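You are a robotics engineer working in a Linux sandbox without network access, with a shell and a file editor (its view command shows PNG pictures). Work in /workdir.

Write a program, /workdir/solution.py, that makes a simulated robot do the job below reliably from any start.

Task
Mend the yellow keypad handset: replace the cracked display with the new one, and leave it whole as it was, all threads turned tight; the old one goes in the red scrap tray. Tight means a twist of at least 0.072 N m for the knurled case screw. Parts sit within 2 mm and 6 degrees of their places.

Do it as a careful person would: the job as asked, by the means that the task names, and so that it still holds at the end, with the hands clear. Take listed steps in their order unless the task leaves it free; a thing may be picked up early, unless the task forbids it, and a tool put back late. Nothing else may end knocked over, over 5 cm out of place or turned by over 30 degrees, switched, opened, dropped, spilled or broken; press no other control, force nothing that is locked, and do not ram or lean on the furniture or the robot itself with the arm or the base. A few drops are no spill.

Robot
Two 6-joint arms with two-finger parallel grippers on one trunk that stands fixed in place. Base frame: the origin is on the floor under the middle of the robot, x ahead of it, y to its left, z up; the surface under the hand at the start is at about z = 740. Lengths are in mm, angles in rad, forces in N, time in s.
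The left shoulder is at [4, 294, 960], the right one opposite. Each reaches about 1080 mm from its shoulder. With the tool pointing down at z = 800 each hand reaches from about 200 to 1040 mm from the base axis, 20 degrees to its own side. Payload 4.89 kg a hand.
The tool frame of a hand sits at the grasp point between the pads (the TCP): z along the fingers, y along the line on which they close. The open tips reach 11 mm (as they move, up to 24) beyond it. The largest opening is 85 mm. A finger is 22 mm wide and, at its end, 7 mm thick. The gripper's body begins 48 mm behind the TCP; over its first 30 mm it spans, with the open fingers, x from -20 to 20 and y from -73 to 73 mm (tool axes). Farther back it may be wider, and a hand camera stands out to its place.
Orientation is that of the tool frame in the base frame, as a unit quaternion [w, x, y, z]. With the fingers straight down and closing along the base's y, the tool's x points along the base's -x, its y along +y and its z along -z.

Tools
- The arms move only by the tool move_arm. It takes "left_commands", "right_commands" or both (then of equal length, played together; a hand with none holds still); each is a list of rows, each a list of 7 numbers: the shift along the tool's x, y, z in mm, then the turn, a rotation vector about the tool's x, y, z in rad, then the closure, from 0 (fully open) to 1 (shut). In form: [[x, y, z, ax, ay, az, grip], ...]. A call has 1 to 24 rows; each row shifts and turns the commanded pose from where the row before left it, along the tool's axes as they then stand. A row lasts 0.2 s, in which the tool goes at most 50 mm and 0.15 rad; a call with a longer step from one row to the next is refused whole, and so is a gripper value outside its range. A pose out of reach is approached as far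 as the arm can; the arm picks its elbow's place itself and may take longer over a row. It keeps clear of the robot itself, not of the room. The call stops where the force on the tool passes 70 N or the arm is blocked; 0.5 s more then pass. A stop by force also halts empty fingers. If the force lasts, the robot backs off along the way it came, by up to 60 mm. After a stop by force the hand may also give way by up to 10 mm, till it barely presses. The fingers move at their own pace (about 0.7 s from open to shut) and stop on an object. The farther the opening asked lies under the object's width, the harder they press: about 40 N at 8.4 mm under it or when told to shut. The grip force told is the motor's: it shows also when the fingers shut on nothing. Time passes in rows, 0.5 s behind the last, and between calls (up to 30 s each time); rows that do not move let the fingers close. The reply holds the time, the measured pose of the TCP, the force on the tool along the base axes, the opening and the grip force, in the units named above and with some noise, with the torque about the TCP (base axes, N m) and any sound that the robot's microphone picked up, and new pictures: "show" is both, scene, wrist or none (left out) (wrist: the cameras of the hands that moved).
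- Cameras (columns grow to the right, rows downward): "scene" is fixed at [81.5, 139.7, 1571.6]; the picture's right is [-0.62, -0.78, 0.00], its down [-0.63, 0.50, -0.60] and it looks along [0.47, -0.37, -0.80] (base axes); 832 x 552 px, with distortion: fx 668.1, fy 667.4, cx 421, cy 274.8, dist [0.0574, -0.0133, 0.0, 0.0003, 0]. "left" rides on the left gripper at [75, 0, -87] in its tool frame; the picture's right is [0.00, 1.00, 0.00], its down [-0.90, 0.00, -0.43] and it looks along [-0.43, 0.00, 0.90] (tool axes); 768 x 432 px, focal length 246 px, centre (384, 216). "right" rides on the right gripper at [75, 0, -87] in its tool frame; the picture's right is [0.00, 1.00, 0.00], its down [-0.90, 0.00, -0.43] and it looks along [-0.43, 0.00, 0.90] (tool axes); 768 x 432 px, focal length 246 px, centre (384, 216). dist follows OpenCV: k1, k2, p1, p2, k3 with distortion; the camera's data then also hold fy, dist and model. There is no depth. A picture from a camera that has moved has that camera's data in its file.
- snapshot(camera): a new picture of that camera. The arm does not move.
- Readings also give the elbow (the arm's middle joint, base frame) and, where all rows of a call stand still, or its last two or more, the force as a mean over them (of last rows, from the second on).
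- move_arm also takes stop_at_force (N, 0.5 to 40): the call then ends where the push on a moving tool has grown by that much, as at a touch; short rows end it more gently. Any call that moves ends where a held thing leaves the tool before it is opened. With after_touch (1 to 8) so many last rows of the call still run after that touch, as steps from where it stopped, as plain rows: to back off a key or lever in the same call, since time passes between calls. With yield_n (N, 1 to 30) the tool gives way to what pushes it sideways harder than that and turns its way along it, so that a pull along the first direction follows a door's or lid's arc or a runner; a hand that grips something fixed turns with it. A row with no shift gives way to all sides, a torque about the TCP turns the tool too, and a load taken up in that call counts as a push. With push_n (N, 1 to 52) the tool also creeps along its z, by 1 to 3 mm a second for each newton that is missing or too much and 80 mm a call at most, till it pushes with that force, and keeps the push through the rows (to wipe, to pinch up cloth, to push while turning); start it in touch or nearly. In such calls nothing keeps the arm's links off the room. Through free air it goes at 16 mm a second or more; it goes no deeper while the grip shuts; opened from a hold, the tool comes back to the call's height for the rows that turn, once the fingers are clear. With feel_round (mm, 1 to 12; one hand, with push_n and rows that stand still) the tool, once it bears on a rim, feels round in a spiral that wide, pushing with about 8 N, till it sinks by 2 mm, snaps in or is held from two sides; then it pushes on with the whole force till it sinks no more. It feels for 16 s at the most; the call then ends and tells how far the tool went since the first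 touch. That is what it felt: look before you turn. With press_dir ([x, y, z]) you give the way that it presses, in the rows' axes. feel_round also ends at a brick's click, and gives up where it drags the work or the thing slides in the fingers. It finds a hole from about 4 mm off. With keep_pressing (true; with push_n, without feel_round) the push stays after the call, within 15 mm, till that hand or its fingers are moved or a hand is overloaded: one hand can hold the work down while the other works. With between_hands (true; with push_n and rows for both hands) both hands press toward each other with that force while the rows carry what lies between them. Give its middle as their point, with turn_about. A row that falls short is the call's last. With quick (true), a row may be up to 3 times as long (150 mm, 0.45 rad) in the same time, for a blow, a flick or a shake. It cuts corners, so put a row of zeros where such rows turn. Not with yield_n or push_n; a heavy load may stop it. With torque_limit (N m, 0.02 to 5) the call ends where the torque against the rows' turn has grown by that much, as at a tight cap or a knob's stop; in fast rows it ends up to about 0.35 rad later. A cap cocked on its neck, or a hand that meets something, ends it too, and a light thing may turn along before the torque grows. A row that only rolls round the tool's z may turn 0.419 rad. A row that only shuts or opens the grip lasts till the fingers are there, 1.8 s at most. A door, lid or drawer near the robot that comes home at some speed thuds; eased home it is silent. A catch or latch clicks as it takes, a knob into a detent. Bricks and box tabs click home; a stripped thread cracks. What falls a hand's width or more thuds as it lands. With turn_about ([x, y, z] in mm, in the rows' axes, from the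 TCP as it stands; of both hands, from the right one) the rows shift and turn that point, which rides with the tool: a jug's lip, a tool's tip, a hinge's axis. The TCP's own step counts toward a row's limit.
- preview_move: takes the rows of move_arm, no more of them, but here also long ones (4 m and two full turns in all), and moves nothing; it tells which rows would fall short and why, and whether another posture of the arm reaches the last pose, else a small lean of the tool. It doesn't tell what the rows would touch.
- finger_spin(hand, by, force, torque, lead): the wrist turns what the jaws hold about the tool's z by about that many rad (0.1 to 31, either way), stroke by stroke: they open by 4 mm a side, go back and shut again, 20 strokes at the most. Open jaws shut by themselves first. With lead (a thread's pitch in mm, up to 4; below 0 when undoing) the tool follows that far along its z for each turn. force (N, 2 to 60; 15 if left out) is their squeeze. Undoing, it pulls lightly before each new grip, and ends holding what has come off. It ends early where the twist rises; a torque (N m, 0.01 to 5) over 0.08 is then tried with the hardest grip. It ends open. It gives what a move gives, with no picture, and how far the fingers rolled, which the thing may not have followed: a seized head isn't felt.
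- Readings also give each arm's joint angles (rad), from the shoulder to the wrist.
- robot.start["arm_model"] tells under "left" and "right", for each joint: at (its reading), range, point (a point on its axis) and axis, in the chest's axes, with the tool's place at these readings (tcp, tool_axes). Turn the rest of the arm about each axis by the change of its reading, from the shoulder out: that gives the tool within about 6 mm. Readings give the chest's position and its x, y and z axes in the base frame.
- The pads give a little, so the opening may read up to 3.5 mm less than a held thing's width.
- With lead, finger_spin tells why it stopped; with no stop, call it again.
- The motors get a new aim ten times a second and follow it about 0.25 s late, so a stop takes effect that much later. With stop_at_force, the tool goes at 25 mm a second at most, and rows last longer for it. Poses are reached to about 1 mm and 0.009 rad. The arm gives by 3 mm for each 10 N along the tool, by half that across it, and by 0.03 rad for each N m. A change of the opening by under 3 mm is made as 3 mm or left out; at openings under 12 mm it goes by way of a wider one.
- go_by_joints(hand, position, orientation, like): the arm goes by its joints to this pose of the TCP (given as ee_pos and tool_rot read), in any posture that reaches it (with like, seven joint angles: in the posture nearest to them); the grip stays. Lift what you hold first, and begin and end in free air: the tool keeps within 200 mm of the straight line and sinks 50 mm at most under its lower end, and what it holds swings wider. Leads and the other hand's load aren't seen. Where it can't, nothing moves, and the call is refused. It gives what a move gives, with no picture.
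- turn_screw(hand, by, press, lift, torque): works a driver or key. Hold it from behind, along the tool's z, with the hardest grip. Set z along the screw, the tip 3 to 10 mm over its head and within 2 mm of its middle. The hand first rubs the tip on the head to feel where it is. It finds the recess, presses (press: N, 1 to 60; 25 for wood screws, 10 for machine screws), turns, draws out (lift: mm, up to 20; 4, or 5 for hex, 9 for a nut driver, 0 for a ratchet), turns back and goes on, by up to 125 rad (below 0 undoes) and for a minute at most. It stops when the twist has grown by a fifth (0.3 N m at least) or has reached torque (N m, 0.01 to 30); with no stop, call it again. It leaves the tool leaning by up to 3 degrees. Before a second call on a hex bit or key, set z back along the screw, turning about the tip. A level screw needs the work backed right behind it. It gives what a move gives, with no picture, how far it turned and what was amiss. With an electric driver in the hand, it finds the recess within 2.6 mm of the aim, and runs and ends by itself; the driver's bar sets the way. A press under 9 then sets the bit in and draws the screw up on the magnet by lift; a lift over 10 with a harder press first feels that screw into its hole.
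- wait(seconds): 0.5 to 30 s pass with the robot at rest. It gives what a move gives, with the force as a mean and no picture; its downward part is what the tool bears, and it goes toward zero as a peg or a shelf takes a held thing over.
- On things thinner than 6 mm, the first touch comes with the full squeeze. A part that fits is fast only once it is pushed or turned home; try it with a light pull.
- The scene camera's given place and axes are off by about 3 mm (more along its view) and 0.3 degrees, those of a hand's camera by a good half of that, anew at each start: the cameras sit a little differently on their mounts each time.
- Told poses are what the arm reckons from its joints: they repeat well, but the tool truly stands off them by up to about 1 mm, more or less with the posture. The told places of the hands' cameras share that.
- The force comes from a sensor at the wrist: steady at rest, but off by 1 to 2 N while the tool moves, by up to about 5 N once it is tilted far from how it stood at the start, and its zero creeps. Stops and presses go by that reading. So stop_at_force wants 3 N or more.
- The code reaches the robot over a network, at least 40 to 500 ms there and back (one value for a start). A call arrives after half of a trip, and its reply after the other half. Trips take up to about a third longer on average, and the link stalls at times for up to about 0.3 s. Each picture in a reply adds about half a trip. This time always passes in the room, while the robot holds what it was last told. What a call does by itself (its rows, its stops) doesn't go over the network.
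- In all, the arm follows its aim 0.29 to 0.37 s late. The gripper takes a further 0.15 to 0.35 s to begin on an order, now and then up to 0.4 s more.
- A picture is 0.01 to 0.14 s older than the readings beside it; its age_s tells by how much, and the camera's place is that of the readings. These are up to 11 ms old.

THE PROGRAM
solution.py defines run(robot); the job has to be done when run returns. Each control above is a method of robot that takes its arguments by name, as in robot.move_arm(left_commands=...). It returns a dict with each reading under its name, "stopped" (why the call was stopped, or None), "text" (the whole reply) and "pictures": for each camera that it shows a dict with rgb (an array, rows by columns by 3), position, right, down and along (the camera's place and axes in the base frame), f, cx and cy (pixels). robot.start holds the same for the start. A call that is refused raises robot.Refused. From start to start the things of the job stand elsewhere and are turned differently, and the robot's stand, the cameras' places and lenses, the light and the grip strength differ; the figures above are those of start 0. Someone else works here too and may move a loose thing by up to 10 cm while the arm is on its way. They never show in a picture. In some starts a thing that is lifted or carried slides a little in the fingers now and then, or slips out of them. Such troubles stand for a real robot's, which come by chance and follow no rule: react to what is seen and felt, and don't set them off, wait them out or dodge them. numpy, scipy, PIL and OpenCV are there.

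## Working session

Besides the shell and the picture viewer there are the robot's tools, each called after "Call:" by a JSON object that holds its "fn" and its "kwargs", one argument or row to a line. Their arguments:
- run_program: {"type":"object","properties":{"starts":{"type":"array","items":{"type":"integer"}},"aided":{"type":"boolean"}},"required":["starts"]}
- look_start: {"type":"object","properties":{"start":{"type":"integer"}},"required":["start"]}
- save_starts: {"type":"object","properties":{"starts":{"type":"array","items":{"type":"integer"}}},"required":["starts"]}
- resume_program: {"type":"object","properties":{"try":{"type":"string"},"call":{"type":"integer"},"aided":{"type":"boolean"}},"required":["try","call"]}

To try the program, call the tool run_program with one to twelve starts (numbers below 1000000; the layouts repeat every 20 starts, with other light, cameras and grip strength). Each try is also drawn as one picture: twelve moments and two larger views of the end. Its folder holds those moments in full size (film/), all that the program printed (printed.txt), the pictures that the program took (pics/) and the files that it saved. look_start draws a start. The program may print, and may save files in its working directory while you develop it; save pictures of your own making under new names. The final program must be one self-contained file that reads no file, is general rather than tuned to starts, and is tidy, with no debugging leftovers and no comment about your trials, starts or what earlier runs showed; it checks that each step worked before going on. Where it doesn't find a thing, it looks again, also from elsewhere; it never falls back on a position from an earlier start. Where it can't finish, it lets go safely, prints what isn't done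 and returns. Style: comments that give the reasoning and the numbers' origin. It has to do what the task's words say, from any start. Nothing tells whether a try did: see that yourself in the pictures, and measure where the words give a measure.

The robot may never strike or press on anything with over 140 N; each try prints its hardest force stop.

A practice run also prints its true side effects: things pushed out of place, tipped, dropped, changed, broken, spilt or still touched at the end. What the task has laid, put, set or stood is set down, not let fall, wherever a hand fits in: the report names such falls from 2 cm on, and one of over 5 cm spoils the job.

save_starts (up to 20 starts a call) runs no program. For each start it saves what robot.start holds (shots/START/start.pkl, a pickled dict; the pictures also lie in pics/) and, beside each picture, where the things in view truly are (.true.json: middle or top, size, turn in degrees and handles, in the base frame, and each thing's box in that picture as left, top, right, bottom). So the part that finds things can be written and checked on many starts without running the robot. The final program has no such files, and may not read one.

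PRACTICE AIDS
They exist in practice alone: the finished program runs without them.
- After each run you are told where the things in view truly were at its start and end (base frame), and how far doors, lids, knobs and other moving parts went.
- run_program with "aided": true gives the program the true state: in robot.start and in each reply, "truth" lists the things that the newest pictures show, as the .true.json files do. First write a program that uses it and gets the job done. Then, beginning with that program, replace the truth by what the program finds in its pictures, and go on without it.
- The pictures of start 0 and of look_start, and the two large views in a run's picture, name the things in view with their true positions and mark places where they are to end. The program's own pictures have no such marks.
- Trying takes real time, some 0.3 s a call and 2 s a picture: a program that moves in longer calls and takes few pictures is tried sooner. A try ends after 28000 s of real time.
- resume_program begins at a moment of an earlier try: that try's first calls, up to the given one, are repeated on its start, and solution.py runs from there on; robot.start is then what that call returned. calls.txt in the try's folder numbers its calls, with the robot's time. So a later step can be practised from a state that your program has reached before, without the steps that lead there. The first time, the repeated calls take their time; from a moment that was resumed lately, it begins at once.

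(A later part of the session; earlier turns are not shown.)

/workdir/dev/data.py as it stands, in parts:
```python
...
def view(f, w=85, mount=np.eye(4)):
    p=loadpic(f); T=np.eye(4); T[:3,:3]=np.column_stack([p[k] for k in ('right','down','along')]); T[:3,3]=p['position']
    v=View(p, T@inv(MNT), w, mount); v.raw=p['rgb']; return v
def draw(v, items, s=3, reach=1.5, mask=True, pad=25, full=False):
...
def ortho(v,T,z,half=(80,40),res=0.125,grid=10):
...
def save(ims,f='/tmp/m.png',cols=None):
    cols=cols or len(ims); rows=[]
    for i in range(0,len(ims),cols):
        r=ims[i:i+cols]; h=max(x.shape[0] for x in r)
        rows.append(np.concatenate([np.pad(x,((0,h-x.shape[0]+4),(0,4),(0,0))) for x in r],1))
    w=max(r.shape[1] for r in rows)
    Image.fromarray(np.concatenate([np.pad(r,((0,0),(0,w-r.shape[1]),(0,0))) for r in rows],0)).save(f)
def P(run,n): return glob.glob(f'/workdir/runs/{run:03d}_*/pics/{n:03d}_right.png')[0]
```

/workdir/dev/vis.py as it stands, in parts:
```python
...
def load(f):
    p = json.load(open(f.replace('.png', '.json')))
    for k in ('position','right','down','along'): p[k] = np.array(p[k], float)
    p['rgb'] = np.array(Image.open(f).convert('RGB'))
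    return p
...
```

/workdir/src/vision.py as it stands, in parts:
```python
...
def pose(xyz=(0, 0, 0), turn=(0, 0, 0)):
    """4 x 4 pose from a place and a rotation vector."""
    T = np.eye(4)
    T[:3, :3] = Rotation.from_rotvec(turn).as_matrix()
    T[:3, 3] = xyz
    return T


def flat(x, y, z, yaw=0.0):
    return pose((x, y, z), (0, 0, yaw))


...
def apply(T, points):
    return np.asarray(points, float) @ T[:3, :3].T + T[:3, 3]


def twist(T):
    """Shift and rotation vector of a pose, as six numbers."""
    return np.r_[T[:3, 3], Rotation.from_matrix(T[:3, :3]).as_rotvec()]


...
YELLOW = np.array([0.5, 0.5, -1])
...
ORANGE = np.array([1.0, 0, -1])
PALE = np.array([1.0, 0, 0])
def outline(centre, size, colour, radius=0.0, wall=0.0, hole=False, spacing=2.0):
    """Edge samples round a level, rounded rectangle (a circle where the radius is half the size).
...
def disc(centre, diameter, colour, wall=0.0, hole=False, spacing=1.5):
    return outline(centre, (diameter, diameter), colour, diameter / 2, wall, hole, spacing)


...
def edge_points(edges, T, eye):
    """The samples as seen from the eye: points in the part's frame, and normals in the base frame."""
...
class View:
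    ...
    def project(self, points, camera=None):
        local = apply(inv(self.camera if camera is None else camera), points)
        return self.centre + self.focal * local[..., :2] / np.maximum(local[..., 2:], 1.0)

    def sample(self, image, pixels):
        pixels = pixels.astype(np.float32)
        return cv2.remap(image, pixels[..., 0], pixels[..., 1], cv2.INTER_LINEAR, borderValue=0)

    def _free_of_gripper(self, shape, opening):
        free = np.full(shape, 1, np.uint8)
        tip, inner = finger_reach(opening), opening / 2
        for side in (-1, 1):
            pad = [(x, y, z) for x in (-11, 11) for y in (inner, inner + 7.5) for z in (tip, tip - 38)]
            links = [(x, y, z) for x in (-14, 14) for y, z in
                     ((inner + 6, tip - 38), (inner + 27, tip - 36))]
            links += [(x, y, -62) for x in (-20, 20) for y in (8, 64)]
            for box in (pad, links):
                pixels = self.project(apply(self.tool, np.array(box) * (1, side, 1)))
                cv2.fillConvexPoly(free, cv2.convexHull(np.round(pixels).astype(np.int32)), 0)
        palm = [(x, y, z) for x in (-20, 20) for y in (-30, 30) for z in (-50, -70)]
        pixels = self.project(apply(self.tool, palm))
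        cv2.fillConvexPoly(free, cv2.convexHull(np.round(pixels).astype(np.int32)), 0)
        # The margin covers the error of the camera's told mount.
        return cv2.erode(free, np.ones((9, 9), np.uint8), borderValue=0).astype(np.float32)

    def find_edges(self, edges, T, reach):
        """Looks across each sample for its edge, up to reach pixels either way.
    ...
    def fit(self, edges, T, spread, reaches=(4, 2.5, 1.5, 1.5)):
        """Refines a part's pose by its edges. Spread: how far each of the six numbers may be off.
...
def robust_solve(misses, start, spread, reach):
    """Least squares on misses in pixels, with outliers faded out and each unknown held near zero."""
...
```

View /tmp/m.png

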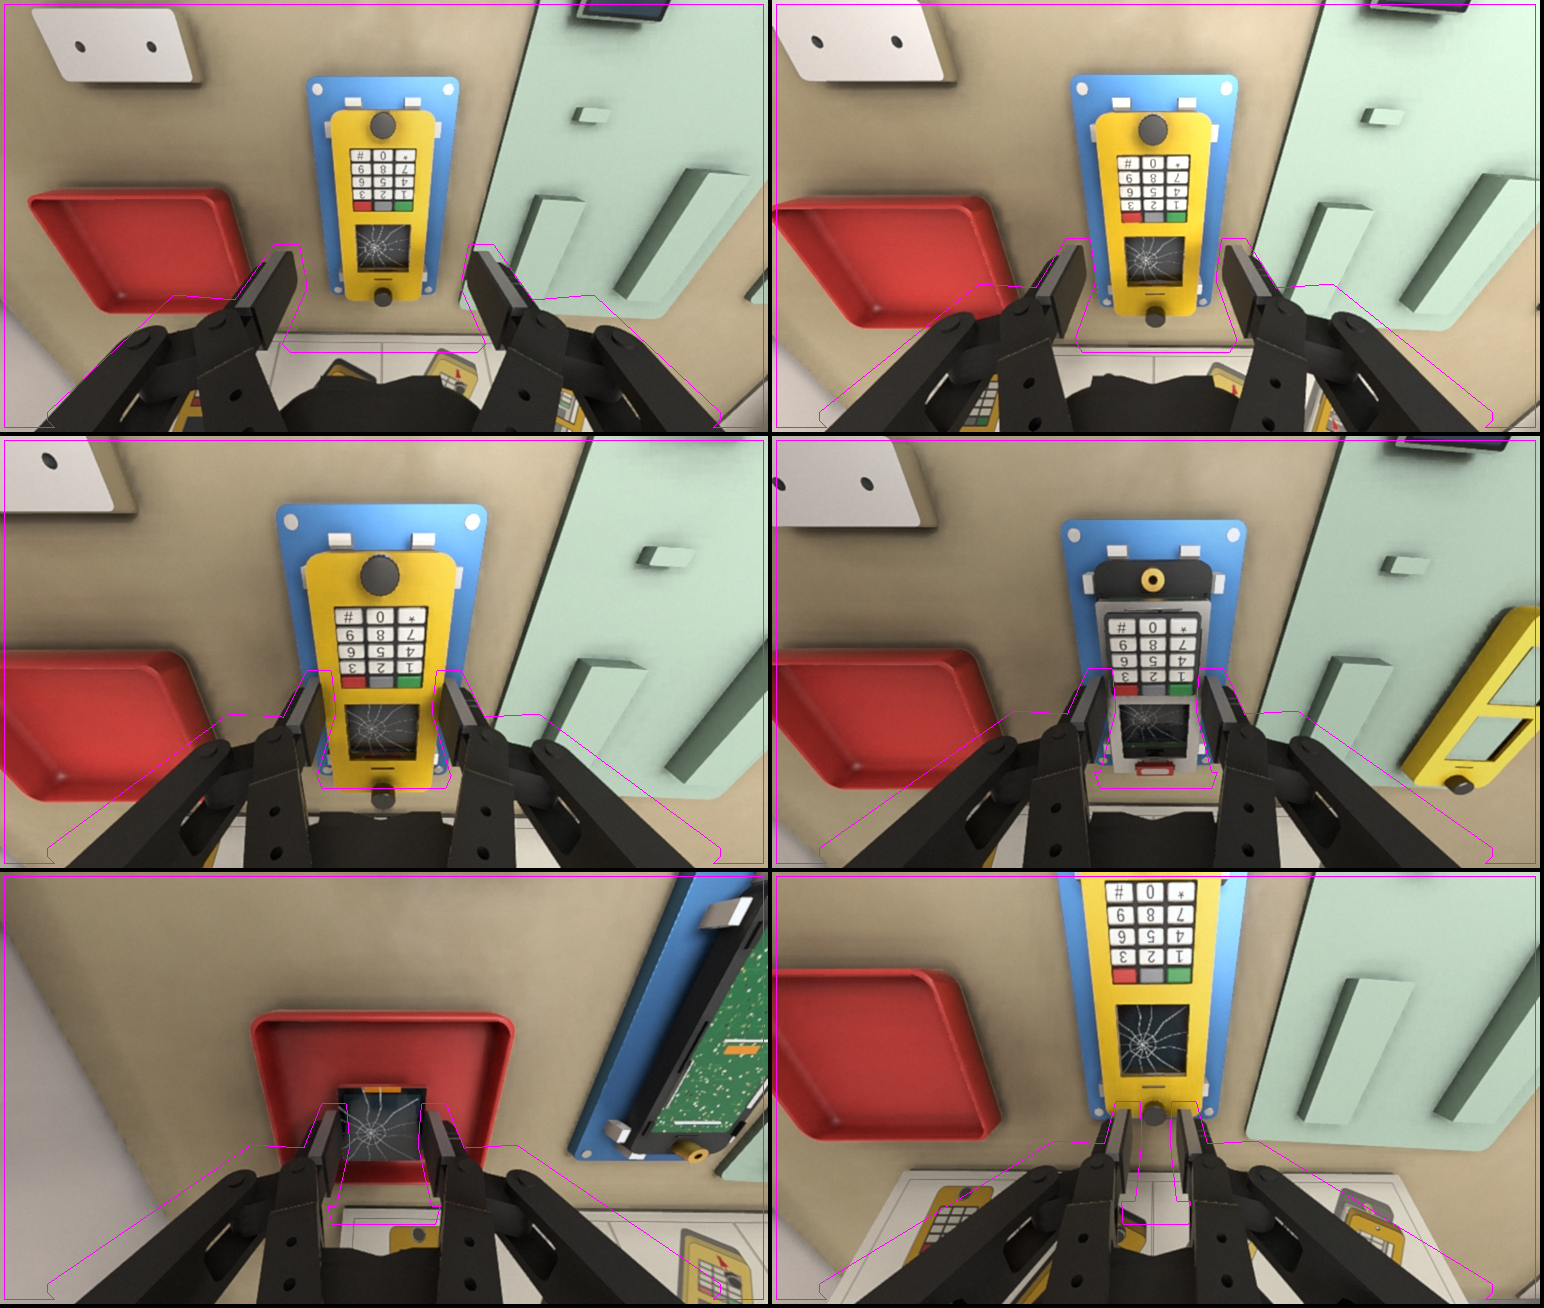

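```bash
cd /workdir; python - <<'E'
s=open('src/vision.py').read()
s=s.replace("""((inner + 6, tip - 38), (inner + 27, tip - 36))]""","""((inner + 5, tip - 45), (inner + 26, tip - 43))]""").replace("for x in (-20, 20) for y in (8, 64)]","for x in (-20, 20) for y in (16, 66)]").replace("for z in (-50, -70)]","for z in (-57, -70)]")
open('src/vision.py','w').write(s)
E
cat > /tmp/t.py <<'E'
import sys; sys.path.insert(0,'/workdir/dev')
from data import *
COVER=np.vstack([outline((0,0,11.5),(136,58),YELLOW,8,11.5),outline((21,0,11.5),(39,36),YELLOW,0,1.5,True),outline((-28,0,11.5),(39,39),YELLOW,0,0,True)])
out=[]
for n,w in ((6,85),(9,85),(13,85),(80,70)):
    v=view(P(9,n),w); T,q=v.fit(COVER,flat(735,-260,762),[3,3,3,.03,.03,.03],(6,4,2,1.5)); print(n,np.round(twist(T),3),q)
    out.append(ortho(v,T,11.5,(92,52)))
save(out[:2]); 
E
python /tmp/t.py
```

```text
6 [ 7.33388e+02 -2.61433e+02  7.62352e+02 -2.00000e-03 -2.00000e-03
 -2.00000e-03] 0.7337278106508875
9 [ 7.35413e+02 -2.61443e+02  7.62217e+02  9.00000e-03 -3.00000e-03
 -4.00000e-03] 0.7190635451505016
13 [ 7.33426e+02 -2.59473e+02  7.62476e+02 -1.00000e-03  1.00000e-03
 -1.00000e-03] 0.6816608996539792
80 [ 7.33592e+02 -2.61729e+02  7.62297e+02  3.00000e-03  1.00000e-03
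  2.00000e-03] 0.7455621301775148
```

View /tmp/m.png

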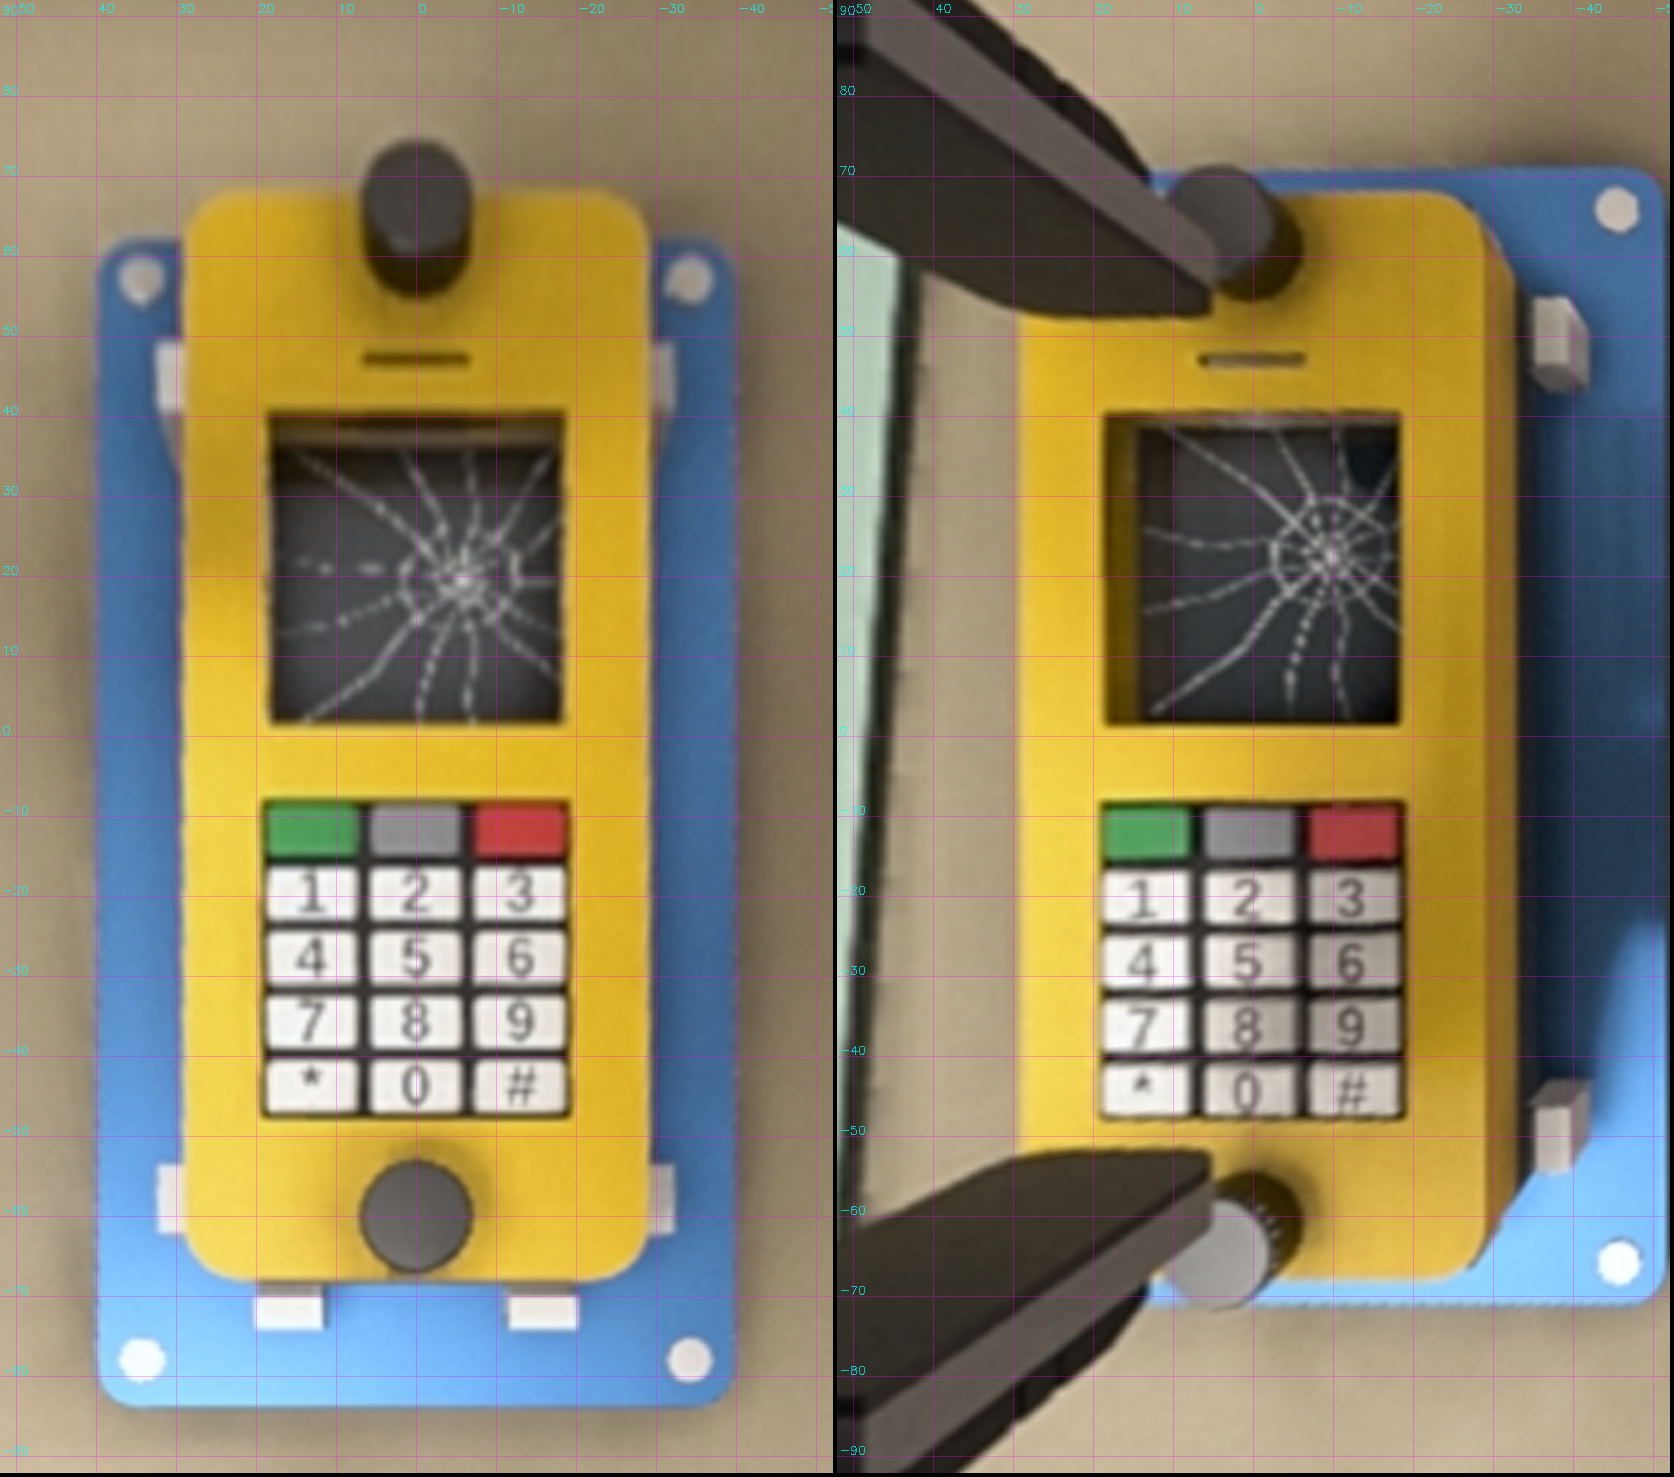

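```bash
cd /workdir; cat > dev/bundle.py <<'E'
from data import *
np.set_printoptions(suppress=True,precision=3,linewidth=200)
from scipy.optimize import least_squares
def bundle(views, build, dims, T0, mount0=np.eye(4), fit_mount=True, fit_pose=(1,1,1,0,0,1), per_view=False, reaches=(5,3,2,1.5,1.5), sig=1.5):
    """build(d)->edges with constant sample count for small changes (uses fixed topology by finite differences)"""
    names=list(dims); d=np.array([dims[k] for k in names],float); nd=len(d)
    nv=len(views) if per_view else 1
    Ts=list(T0) if per_view else [T0]
    x=np.zeros(6+6*nv+nd)
    spread=np.r_[np.array([2,2,2,.004,.004,.004])*(1 if fit_mount else 1e-5), np.tile(np.array([5,5,5,.05,.05,.05])*np.maximum(fit_pose,1e-5),nv), np.full(nd,sig)]
    e0=build(dict(zip(names,d))); J=[]
    for k in range(nd):
        for h in (1e-4,-1e-4):
            dd=d.copy(); dd[k]+=h; e=build(dict(zip(names,dd)))
            if e.shape==e0.shape: J.append((e-e0)/h); break
        else: raise Exception(names[k])
    J=np.array(J).reshape(nd,*e0.shape)
    def un(x):
        return mount0@pose(x[:3],x[3:6]), [T@pose(x[6+6*i:9+6*i],x[9+6*i:12+6*i]) for i,T in enumerate(Ts)], e0+np.tensordot(x[6+6*nv:],J,1)
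    for reach in reaches:
        M,TT,e=un(x); obs=[]
        for i,v in enumerate(views):
            v.camera=v.told@M; T=TT[i if per_view else 0]
            pts,nn=edge_points(e,T,v.camera[:3,3]); seen=v.sample(v.free,v.project(apply(T,pts))[None])[0]>0.99
            p,ac,pl,fo=v.find_edges(e,T,reach); idx=np.where(seen)[0][fo]
            obs.append((idx,(pts-e[:,:3])[idx],ac[fo],pl[fo]))
        def misses(x):
            M,TT,e=un(x)
            return np.concatenate([np.sum((v.project(apply(TT[i if per_view else 0],e[idx,:3]+dz),v.told@M)-pl)*ac,1) for i,(v,(idx,dz,ac,pl)) in enumerate(zip(views,obs))])
        x=robust_solve(misses,x,spread,reach)
    m=misses(x); M,TT,e=un(x)
    print('med |miss|',np.median(np.abs(m)).round(3),'n',len(m),'mount',twist(M))
    for T in TT: print('  pose',twist(T))
    print('  ',{k:round(float(a),2) for k,a in zip(names,d+x[6+6*nv:])})
    for v in views: v.camera=v.told@M
    return M,TT,e
E
cat > /tmp/t.py <<'E'
import sys; sys.path.insert(0,'/workdir/dev')
from bundle import *
def build(d):
    return np.vstack([outline((0,0,11.5),(d['L'],d['W']),YELLOW,d['r'],11.5),outline((d['du'],0,11.5),(d['dl'],d['dw']),YELLOW,0,0,True),outline((d['ku'],0,11.5),(d['kl'],d['kw']),YELLOW,0,0,True),
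      outline((0,0,d['cz']),(d['cl'],d['cw']),-ORANGE,d['cr'],6,spacing=3)]+[disc((a*d['pu'],b*d['pv'],d['pz']),d['pd'],PALE) for a in (-1,1) for b in (-1,1)])
dims=dict(L=136.1,W=58.1,r=8.1,du=21,dl=39.1,dw=37.1,ku=-28,kl=39.5,kw=38.5,cz=-12,cl=168.3,cw=94.3,cr=6.1,pu=78,pv=40,pz=-11,pd=6.6)
vs=[view(P(9,n),w) for n,w in ((4,85),(6,85),(9,85),(13,85),(80,70),(78,22),(48,22),(19,22),(53,22))]
M,TT,e=bundle(vs,build,dims,flat(734.4,-260.5,762),reaches=(8,6,5,3,2,1.5,1.5),sig=3)
np.save('/workdir/dev/mount9.npy',M)
save([draw(v,[(e,TT[0])],s=2) for v in vs[1:5]],cols=4)
E
python /tmp/t.py; cat runs/002_start0/solution.py | tail -25; ls runs/002_start0/pics runs/007_start0/pics runs/008_start0/pics | grep right.png | tr '\n' ' '
```

```text
med |miss| 0.195 n 3854 mount [ 0.743  0.607  0.256 -0.001  0.002 -0.001]
  pose [ 734.276 -260.516  762.163    0.      -0.      -0.   ]
   {'L': 135.98, 'W': 58.19, 'r': 7.5, 'du': 21.14, 'dl': 39.35, 'dw': 37.43, 'ku': -27.87, 'kl': 39.92, 'kw': 38.81, 'cz': -12.42, 'cl': 170.56, 'cw': 93.1, 'cr': 5.65, 'pu': 78.94, 'pv': 40.03, 'pz': -12.56, 'pd': 6.29}
        s.grip = float(np.clip(1 - w / 85, 0, 1))
        return s.send([[0,0,0,0,0,0,s.grip]])
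    def snap(s):
        return s.robot.snapshot(camera=s.side)['pictures'][s.side]
    def st(s, tag=''):
        e = Rot.from_matrix(s.R @ down().T).as_rotvec()
        print(f"{tag} t={s.r['time_s']} p={s.p} rot={np.round(e,4)} F={s.F} T={s.T} w={s.width} ff={s.r[s.side+'_finger_force']} stop={s.r['stopped']}")
def run(robot):
    print(os.getcwd(), os.listdir('.'), os.path.exists('/workdir/dev'))
    L, A = Arm(robot, 'left'), Arm(robot, 'right')
    H = np.array([535., -210, 770])
    L.go(L.p + [-100, 200, 0]); L.st('left')
    def cam_at(c, R):
        return np.array(c) - R @ np.array([75, 0, -87.])
    # leaflet
    for y in (-150, -260, -370):
        R = down(0, -0.35)
        A.go([600, y, 930], R); A.st('leaf'); A.snap()
    for c, R in [([H[0], H[1], 960], down(0, 0.444)), ([H[0], H[1], 900], down(0, 0.444)), ([H[0]-75, H[1], 900], down(0, 0)),
                 ([H[0], H[1]-75, 900], down(np.pi/2, 0)), ([H[0], H[1]+75, 900], down(-np.pi/2, 0)),
                 ([428-40, -62, 880], down(0, 0)), ([524, 3, 950], down(0, 0.444)), ([435-40, -360, 880], down(0, 0))]:
        A.go(cam_at(c, R) + [0,0,30], R)
        r = A.go(cam_at(c, R), R); A.st('view'); print(cam_at(c,R)); A.snap()
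    print(r['text'])
    print(r.keys())
000_right.png 004_right.png 006_right.png 008_right.png 012_right.png 015_right.png 019_right.png 023_right.png 027_right.png 031_right.png 034_right.png 038_right.png 000_right.png 015_right.png 022_right.png 029_right.png 036_right.png 043_right.png 045_right.png 049_right.png 052_right.png 056_right.png 081_right.png 084_right.png 087_right.png 090_right.png 094_right.png 096_right.png 100_right.png 103_right.png 105_right.png 107_right.png 109_right.png 115_right.png 117_right.png 119_right.png 122_right.png 123_right.png 127_right.png 132_right.png 134_right.png 136_right.png 138_right.png 141_right.png 145_right.png 147_right.png 149_right.png 151_right.png 156_right.png 160_right.png 162_right.png 164_right.png 167_right.png 173_right.png 175_right.png 178_right.png 180_right.png 
```

View /tmp/m.png

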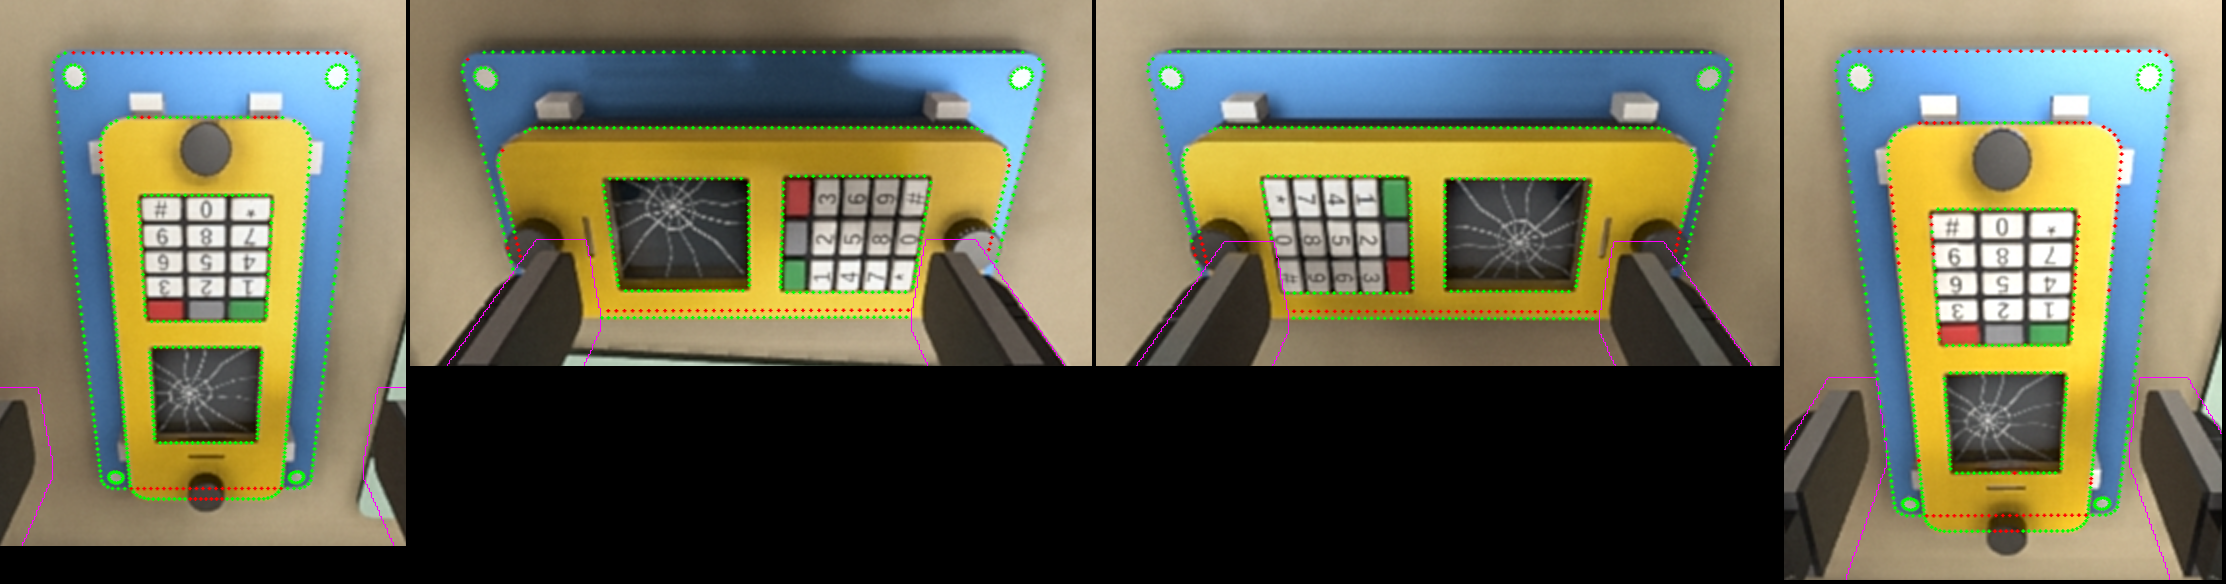

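```bash
cd /workdir; cat > /tmp/t.py <<'E'
import sys; sys.path.insert(0,'/workdir/dev')
from bundle import *
def build(d):
    return np.vstack([outline((0,0,11.5),(d['L'],d['W']),YELLOW,d['r'],11.5),outline((d['du'],0,11.5),(d['dl'],d['dw']),YELLOW,0,0,True),outline((d['ku'],0,11.5),(d['kl'],d['kw']),YELLOW,0,0,True),
      outline((0,0,d['cz']),(d['cl'],d['cw']),-ORANGE,d['cr'],0,spacing=3)]+[disc((a*d['pu'],b*d['pv'],d['pz']),d['pd'],PALE) for a in (-1,1) for b in (-1,1)])
dims=dict(L=136.1,W=58.1,r=8.1,du=21,dl=39.1,dw=37.1,ku=-28,kl=39.5,kw=38.5,cz=-12,cl=170.3,cw=92.3,cr=6.1,pu=79,pv=40,pz=-12,pd=6.3)
vs=[view(P(9,n),w) for n,w in ((4,85),(6,85),(9,85),(13,85),(19,22))]
M,TT,e=bundle(vs,build,dims,flat(734.4,-260.5,762),reaches=(5,3,2,1.5,1.5),sig=3)
np.save('/workdir/dev/mount9.npy',M)
vs=[view(P(2,n),85) for n in (12,15,19,23,27)]
M0,TT,e=bundle(vs,build,dims,flat(535,-210,762),reaches=(6,5,3,2,1.5,1.5),sig=3)
np.save('/workdir/dev/mount0.npy',M0)
B=flat(734.3,-260.7,762.1)
save([ortho(view(P(9,98),60,M),B,5,(72,36),0.1),ortho(view(P(9,114),54,M),B,4,(72,36),0.1),ortho(view(P(9,121),44,M),B,0,(72,36),0.1)])
E
python /tmp/t.py
```

```text
med |miss| 0.122 n 2340 mount [ 0.582  0.744  0.484  0.001  0.003 -0.002]
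  pose [ 734.372 -260.485  761.983    0.       0.       0.001]
   {'L': 135.93, 'W': 58.16, 'r': 7.53, 'du': 21.02, 'dl': 39.38, 'dw': 37.42, 'ku': -28.03, 'kl': 39.93, 'kw': 38.79, 'cz': -14.05, 'cl': 172.2, 'cw': 94.25, 'cr': 6.56, 'pu': 78.97, 'pv': 40.0, 'pz': -12.66, 'pd': 6.24}
med |miss| 0.166 n 2559 mount [-1.911 -1.2   -2.621 -0.003  0.007 -0.004]
  pose [ 534.641 -209.336  761.782   -0.       0.       0.007]
   {'L': 135.69, 'W': 58.05, 'r': 7.51, 'du': 21.03, 'dl': 39.2, 'dw': 37.23, 'ku': -27.94, 'kl': 39.83, 'kw': 38.58, 'cz': -14.03, 'cl': 171.94, 'cw': 94.17, 'cr': 6.76, 'pu': 78.81, 'pv': 39.95, 'pz': -12.58, 'pd': 6.28}
```

View /tmp/m.png

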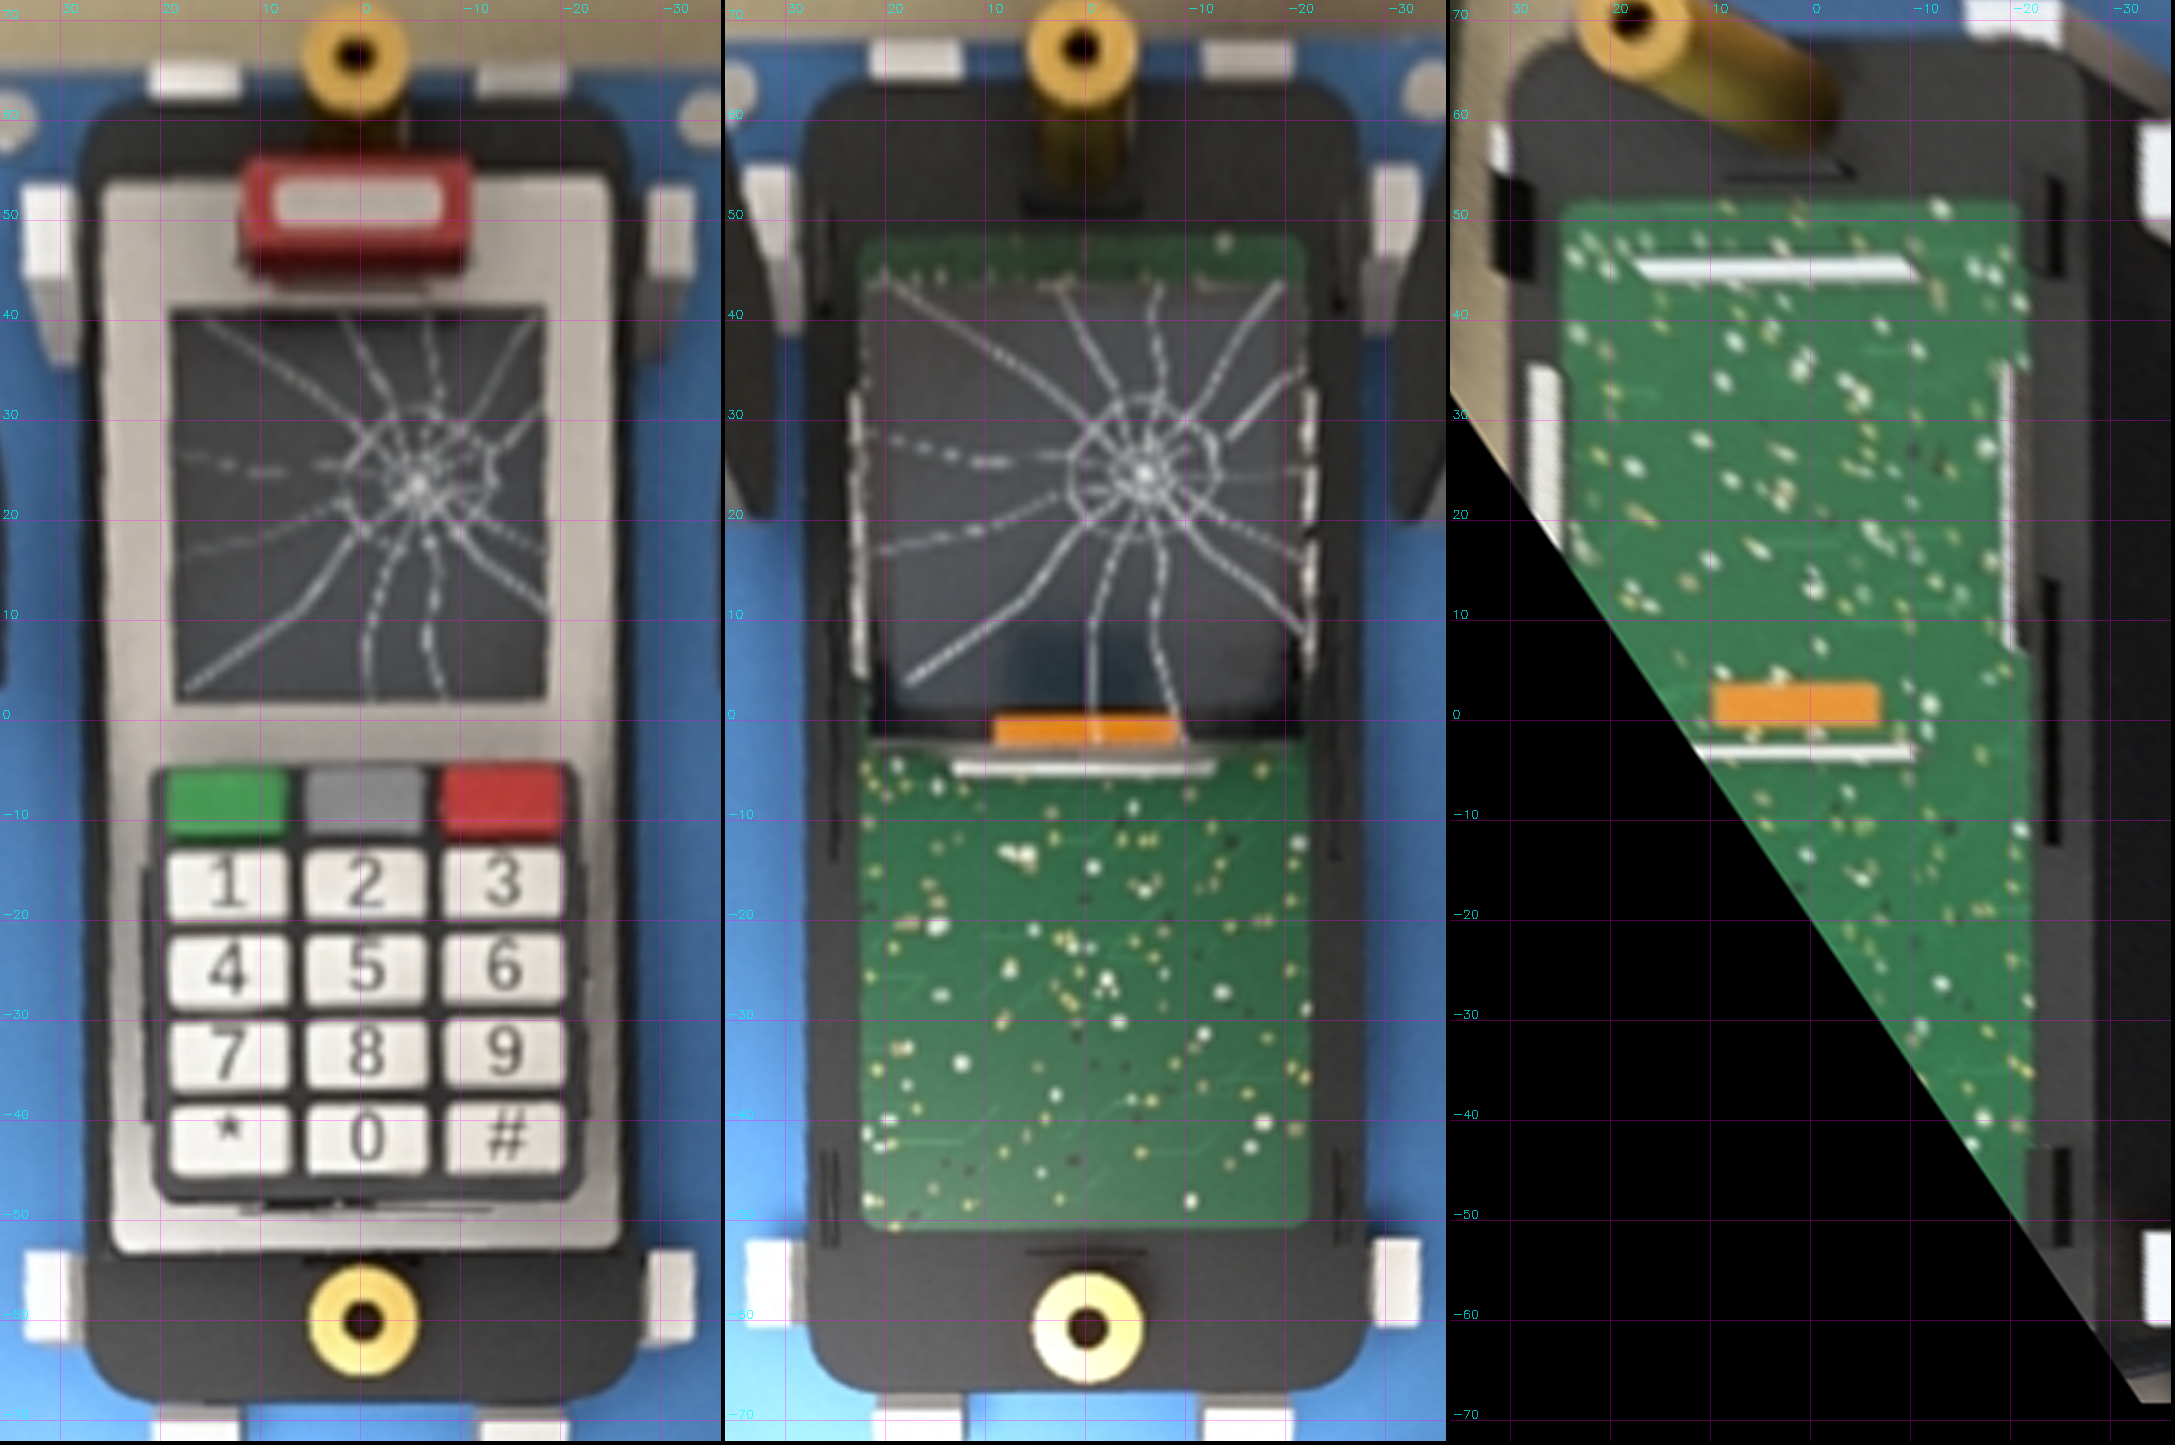

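```bash
cd /workdir; cat > /tmp/t.py <<'E'
import sys; sys.path.insert(0,'/workdir/dev')
from bundle import *
M=np.load('/workdir/dev/mount9.npy')
B=flat(734.3,-260.7,762.0)
def body(d):
    return np.vstack([outline((0,0,0),(136,58),ORANGE,7.5,10,spacing=3)]+[disc((a*61,0,d['bz']),d['bd'],LIGHT,spacing=1) for a in (-1,1)]+[disc((a*61,0,d['bz']),d['hd'],LIGHT,hole=True,spacing=1) for a in (-1,1)])
def b1(d):
    return np.vstack([body(d),outline((0,0,d['pz']),(d['pl'],d['pw']),GREEN,2.1,0), outline((d['tu'],0,4),(d['tl'],d['tw']),ORANGE,0,0,spacing=1)])
bd=dict(bz=10,bd=10.6,hd=4.1)
vs=[view(P(9,n),w,M) for n,w in ((114,54),(106,50),(147,54),(117,44))]
_,TT,e=bundle(vs,b1,dict(bd,pz=0.,pl=102.3,pw=46.3,tu=-1.5,tl=3.1,tw=18.1),[B]*4,M,False,per_view=True,reaches=(3,2,1.5,1.5))
ims=[draw(v,[(e,T)],s=3) for v,T in zip(vs[:2],TT)]
def b2(d):
    keys=[outline((d['k0']+i*d['ku'],j*d['kv'],d['kz']),(d['kl'],d['kw']),LIGHT,0,0,spacing=3) for i in range(4) for j in (-1,0,1)]
    return np.vstack([body(d),outline((0,0,5),(d['L'],d['W']),PALE,2.1,0),outline((d['wu'],0,5),(d['wl'],d['ww']),PALE,0,0,True),*keys,
       outline((d['eu'],0,9),(d['el'],d['ew']),RED,1.1,0,spacing=1),outline((d['eu'],0,9),(d['gl'],d['gw']),RED,0,0,True,spacing=1)])
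vs=[view(P(9,n),w,M) for n,w in ((98,60),(102,50),(164,60),(90,58))]
_,TT,e=bundle(vs,b2,dict(bd,L=106.1,W=50.1,wu=21,wl=39.1,ww=37.1,k0=-44,ku=8,kv=13,kz=12.3,kl=6.6,kw=11.5,eu=47,el=8.1,ew=22.1,gl=4.6,gw=16.5),[B]*4,M,False,per_view=True,reaches=(3,2,1.5,1.5))
ims+=[draw(v,[(e,T)],s=3) for v,T in zip(vs[:2],TT)]
save(ims)
E
python /tmp/t.py
```

```text
med |miss| 0.131 n 1258 mount [ 0.582  0.744  0.484  0.001  0.003 -0.002]
  pose [ 734.849 -260.628  761.789   -0.       0.       0.004]
  pose [ 734.654 -261.19   761.701    0.       0.       0.003]
  pose [ 734.682 -260.342  761.552   -0.      -0.       0.005]
  pose [ 734.748 -260.37   761.647   -0.      -0.       0.005]
   {'bz': 9.86, 'bd': 10.35, 'hd': 3.87, 'pz': 0.19, 'pl': 102.59, 'pw': 46.45, 'tu': -1.46, 'tl': 2.82, 'tw': 18.35}
med |miss| 0.168 n 2107 mount [ 0.582  0.744  0.484  0.001  0.003 -0.002]
  pose [ 734.787 -260.771  762.158    0.      -0.       0.008]
  pose [ 734.957 -260.387  762.507    0.      -0.       0.007]
  pose [ 734.916 -260.309  762.416    0.      -0.       0.002]
  pose [ 733.967 -259.053  763.598    0.       0.       0.001]
   {'bz': 9.23, 'bd': 10.34, 'hd': 3.7, 'L': 106.84, 'W': 50.69, 'wu': 21.09, 'wl': 39.57, 'ww': 37.49, 'k0': -44.23, 'ku': 8.05, 'kv': 12.95, 'kz': 12.06, 'kl': 6.45, 'kw': 11.19, 'eu': 47.09, 'el': 9.64, 'ew': 21.99, 'gl': 3.8, 'gw': 16.22}
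```

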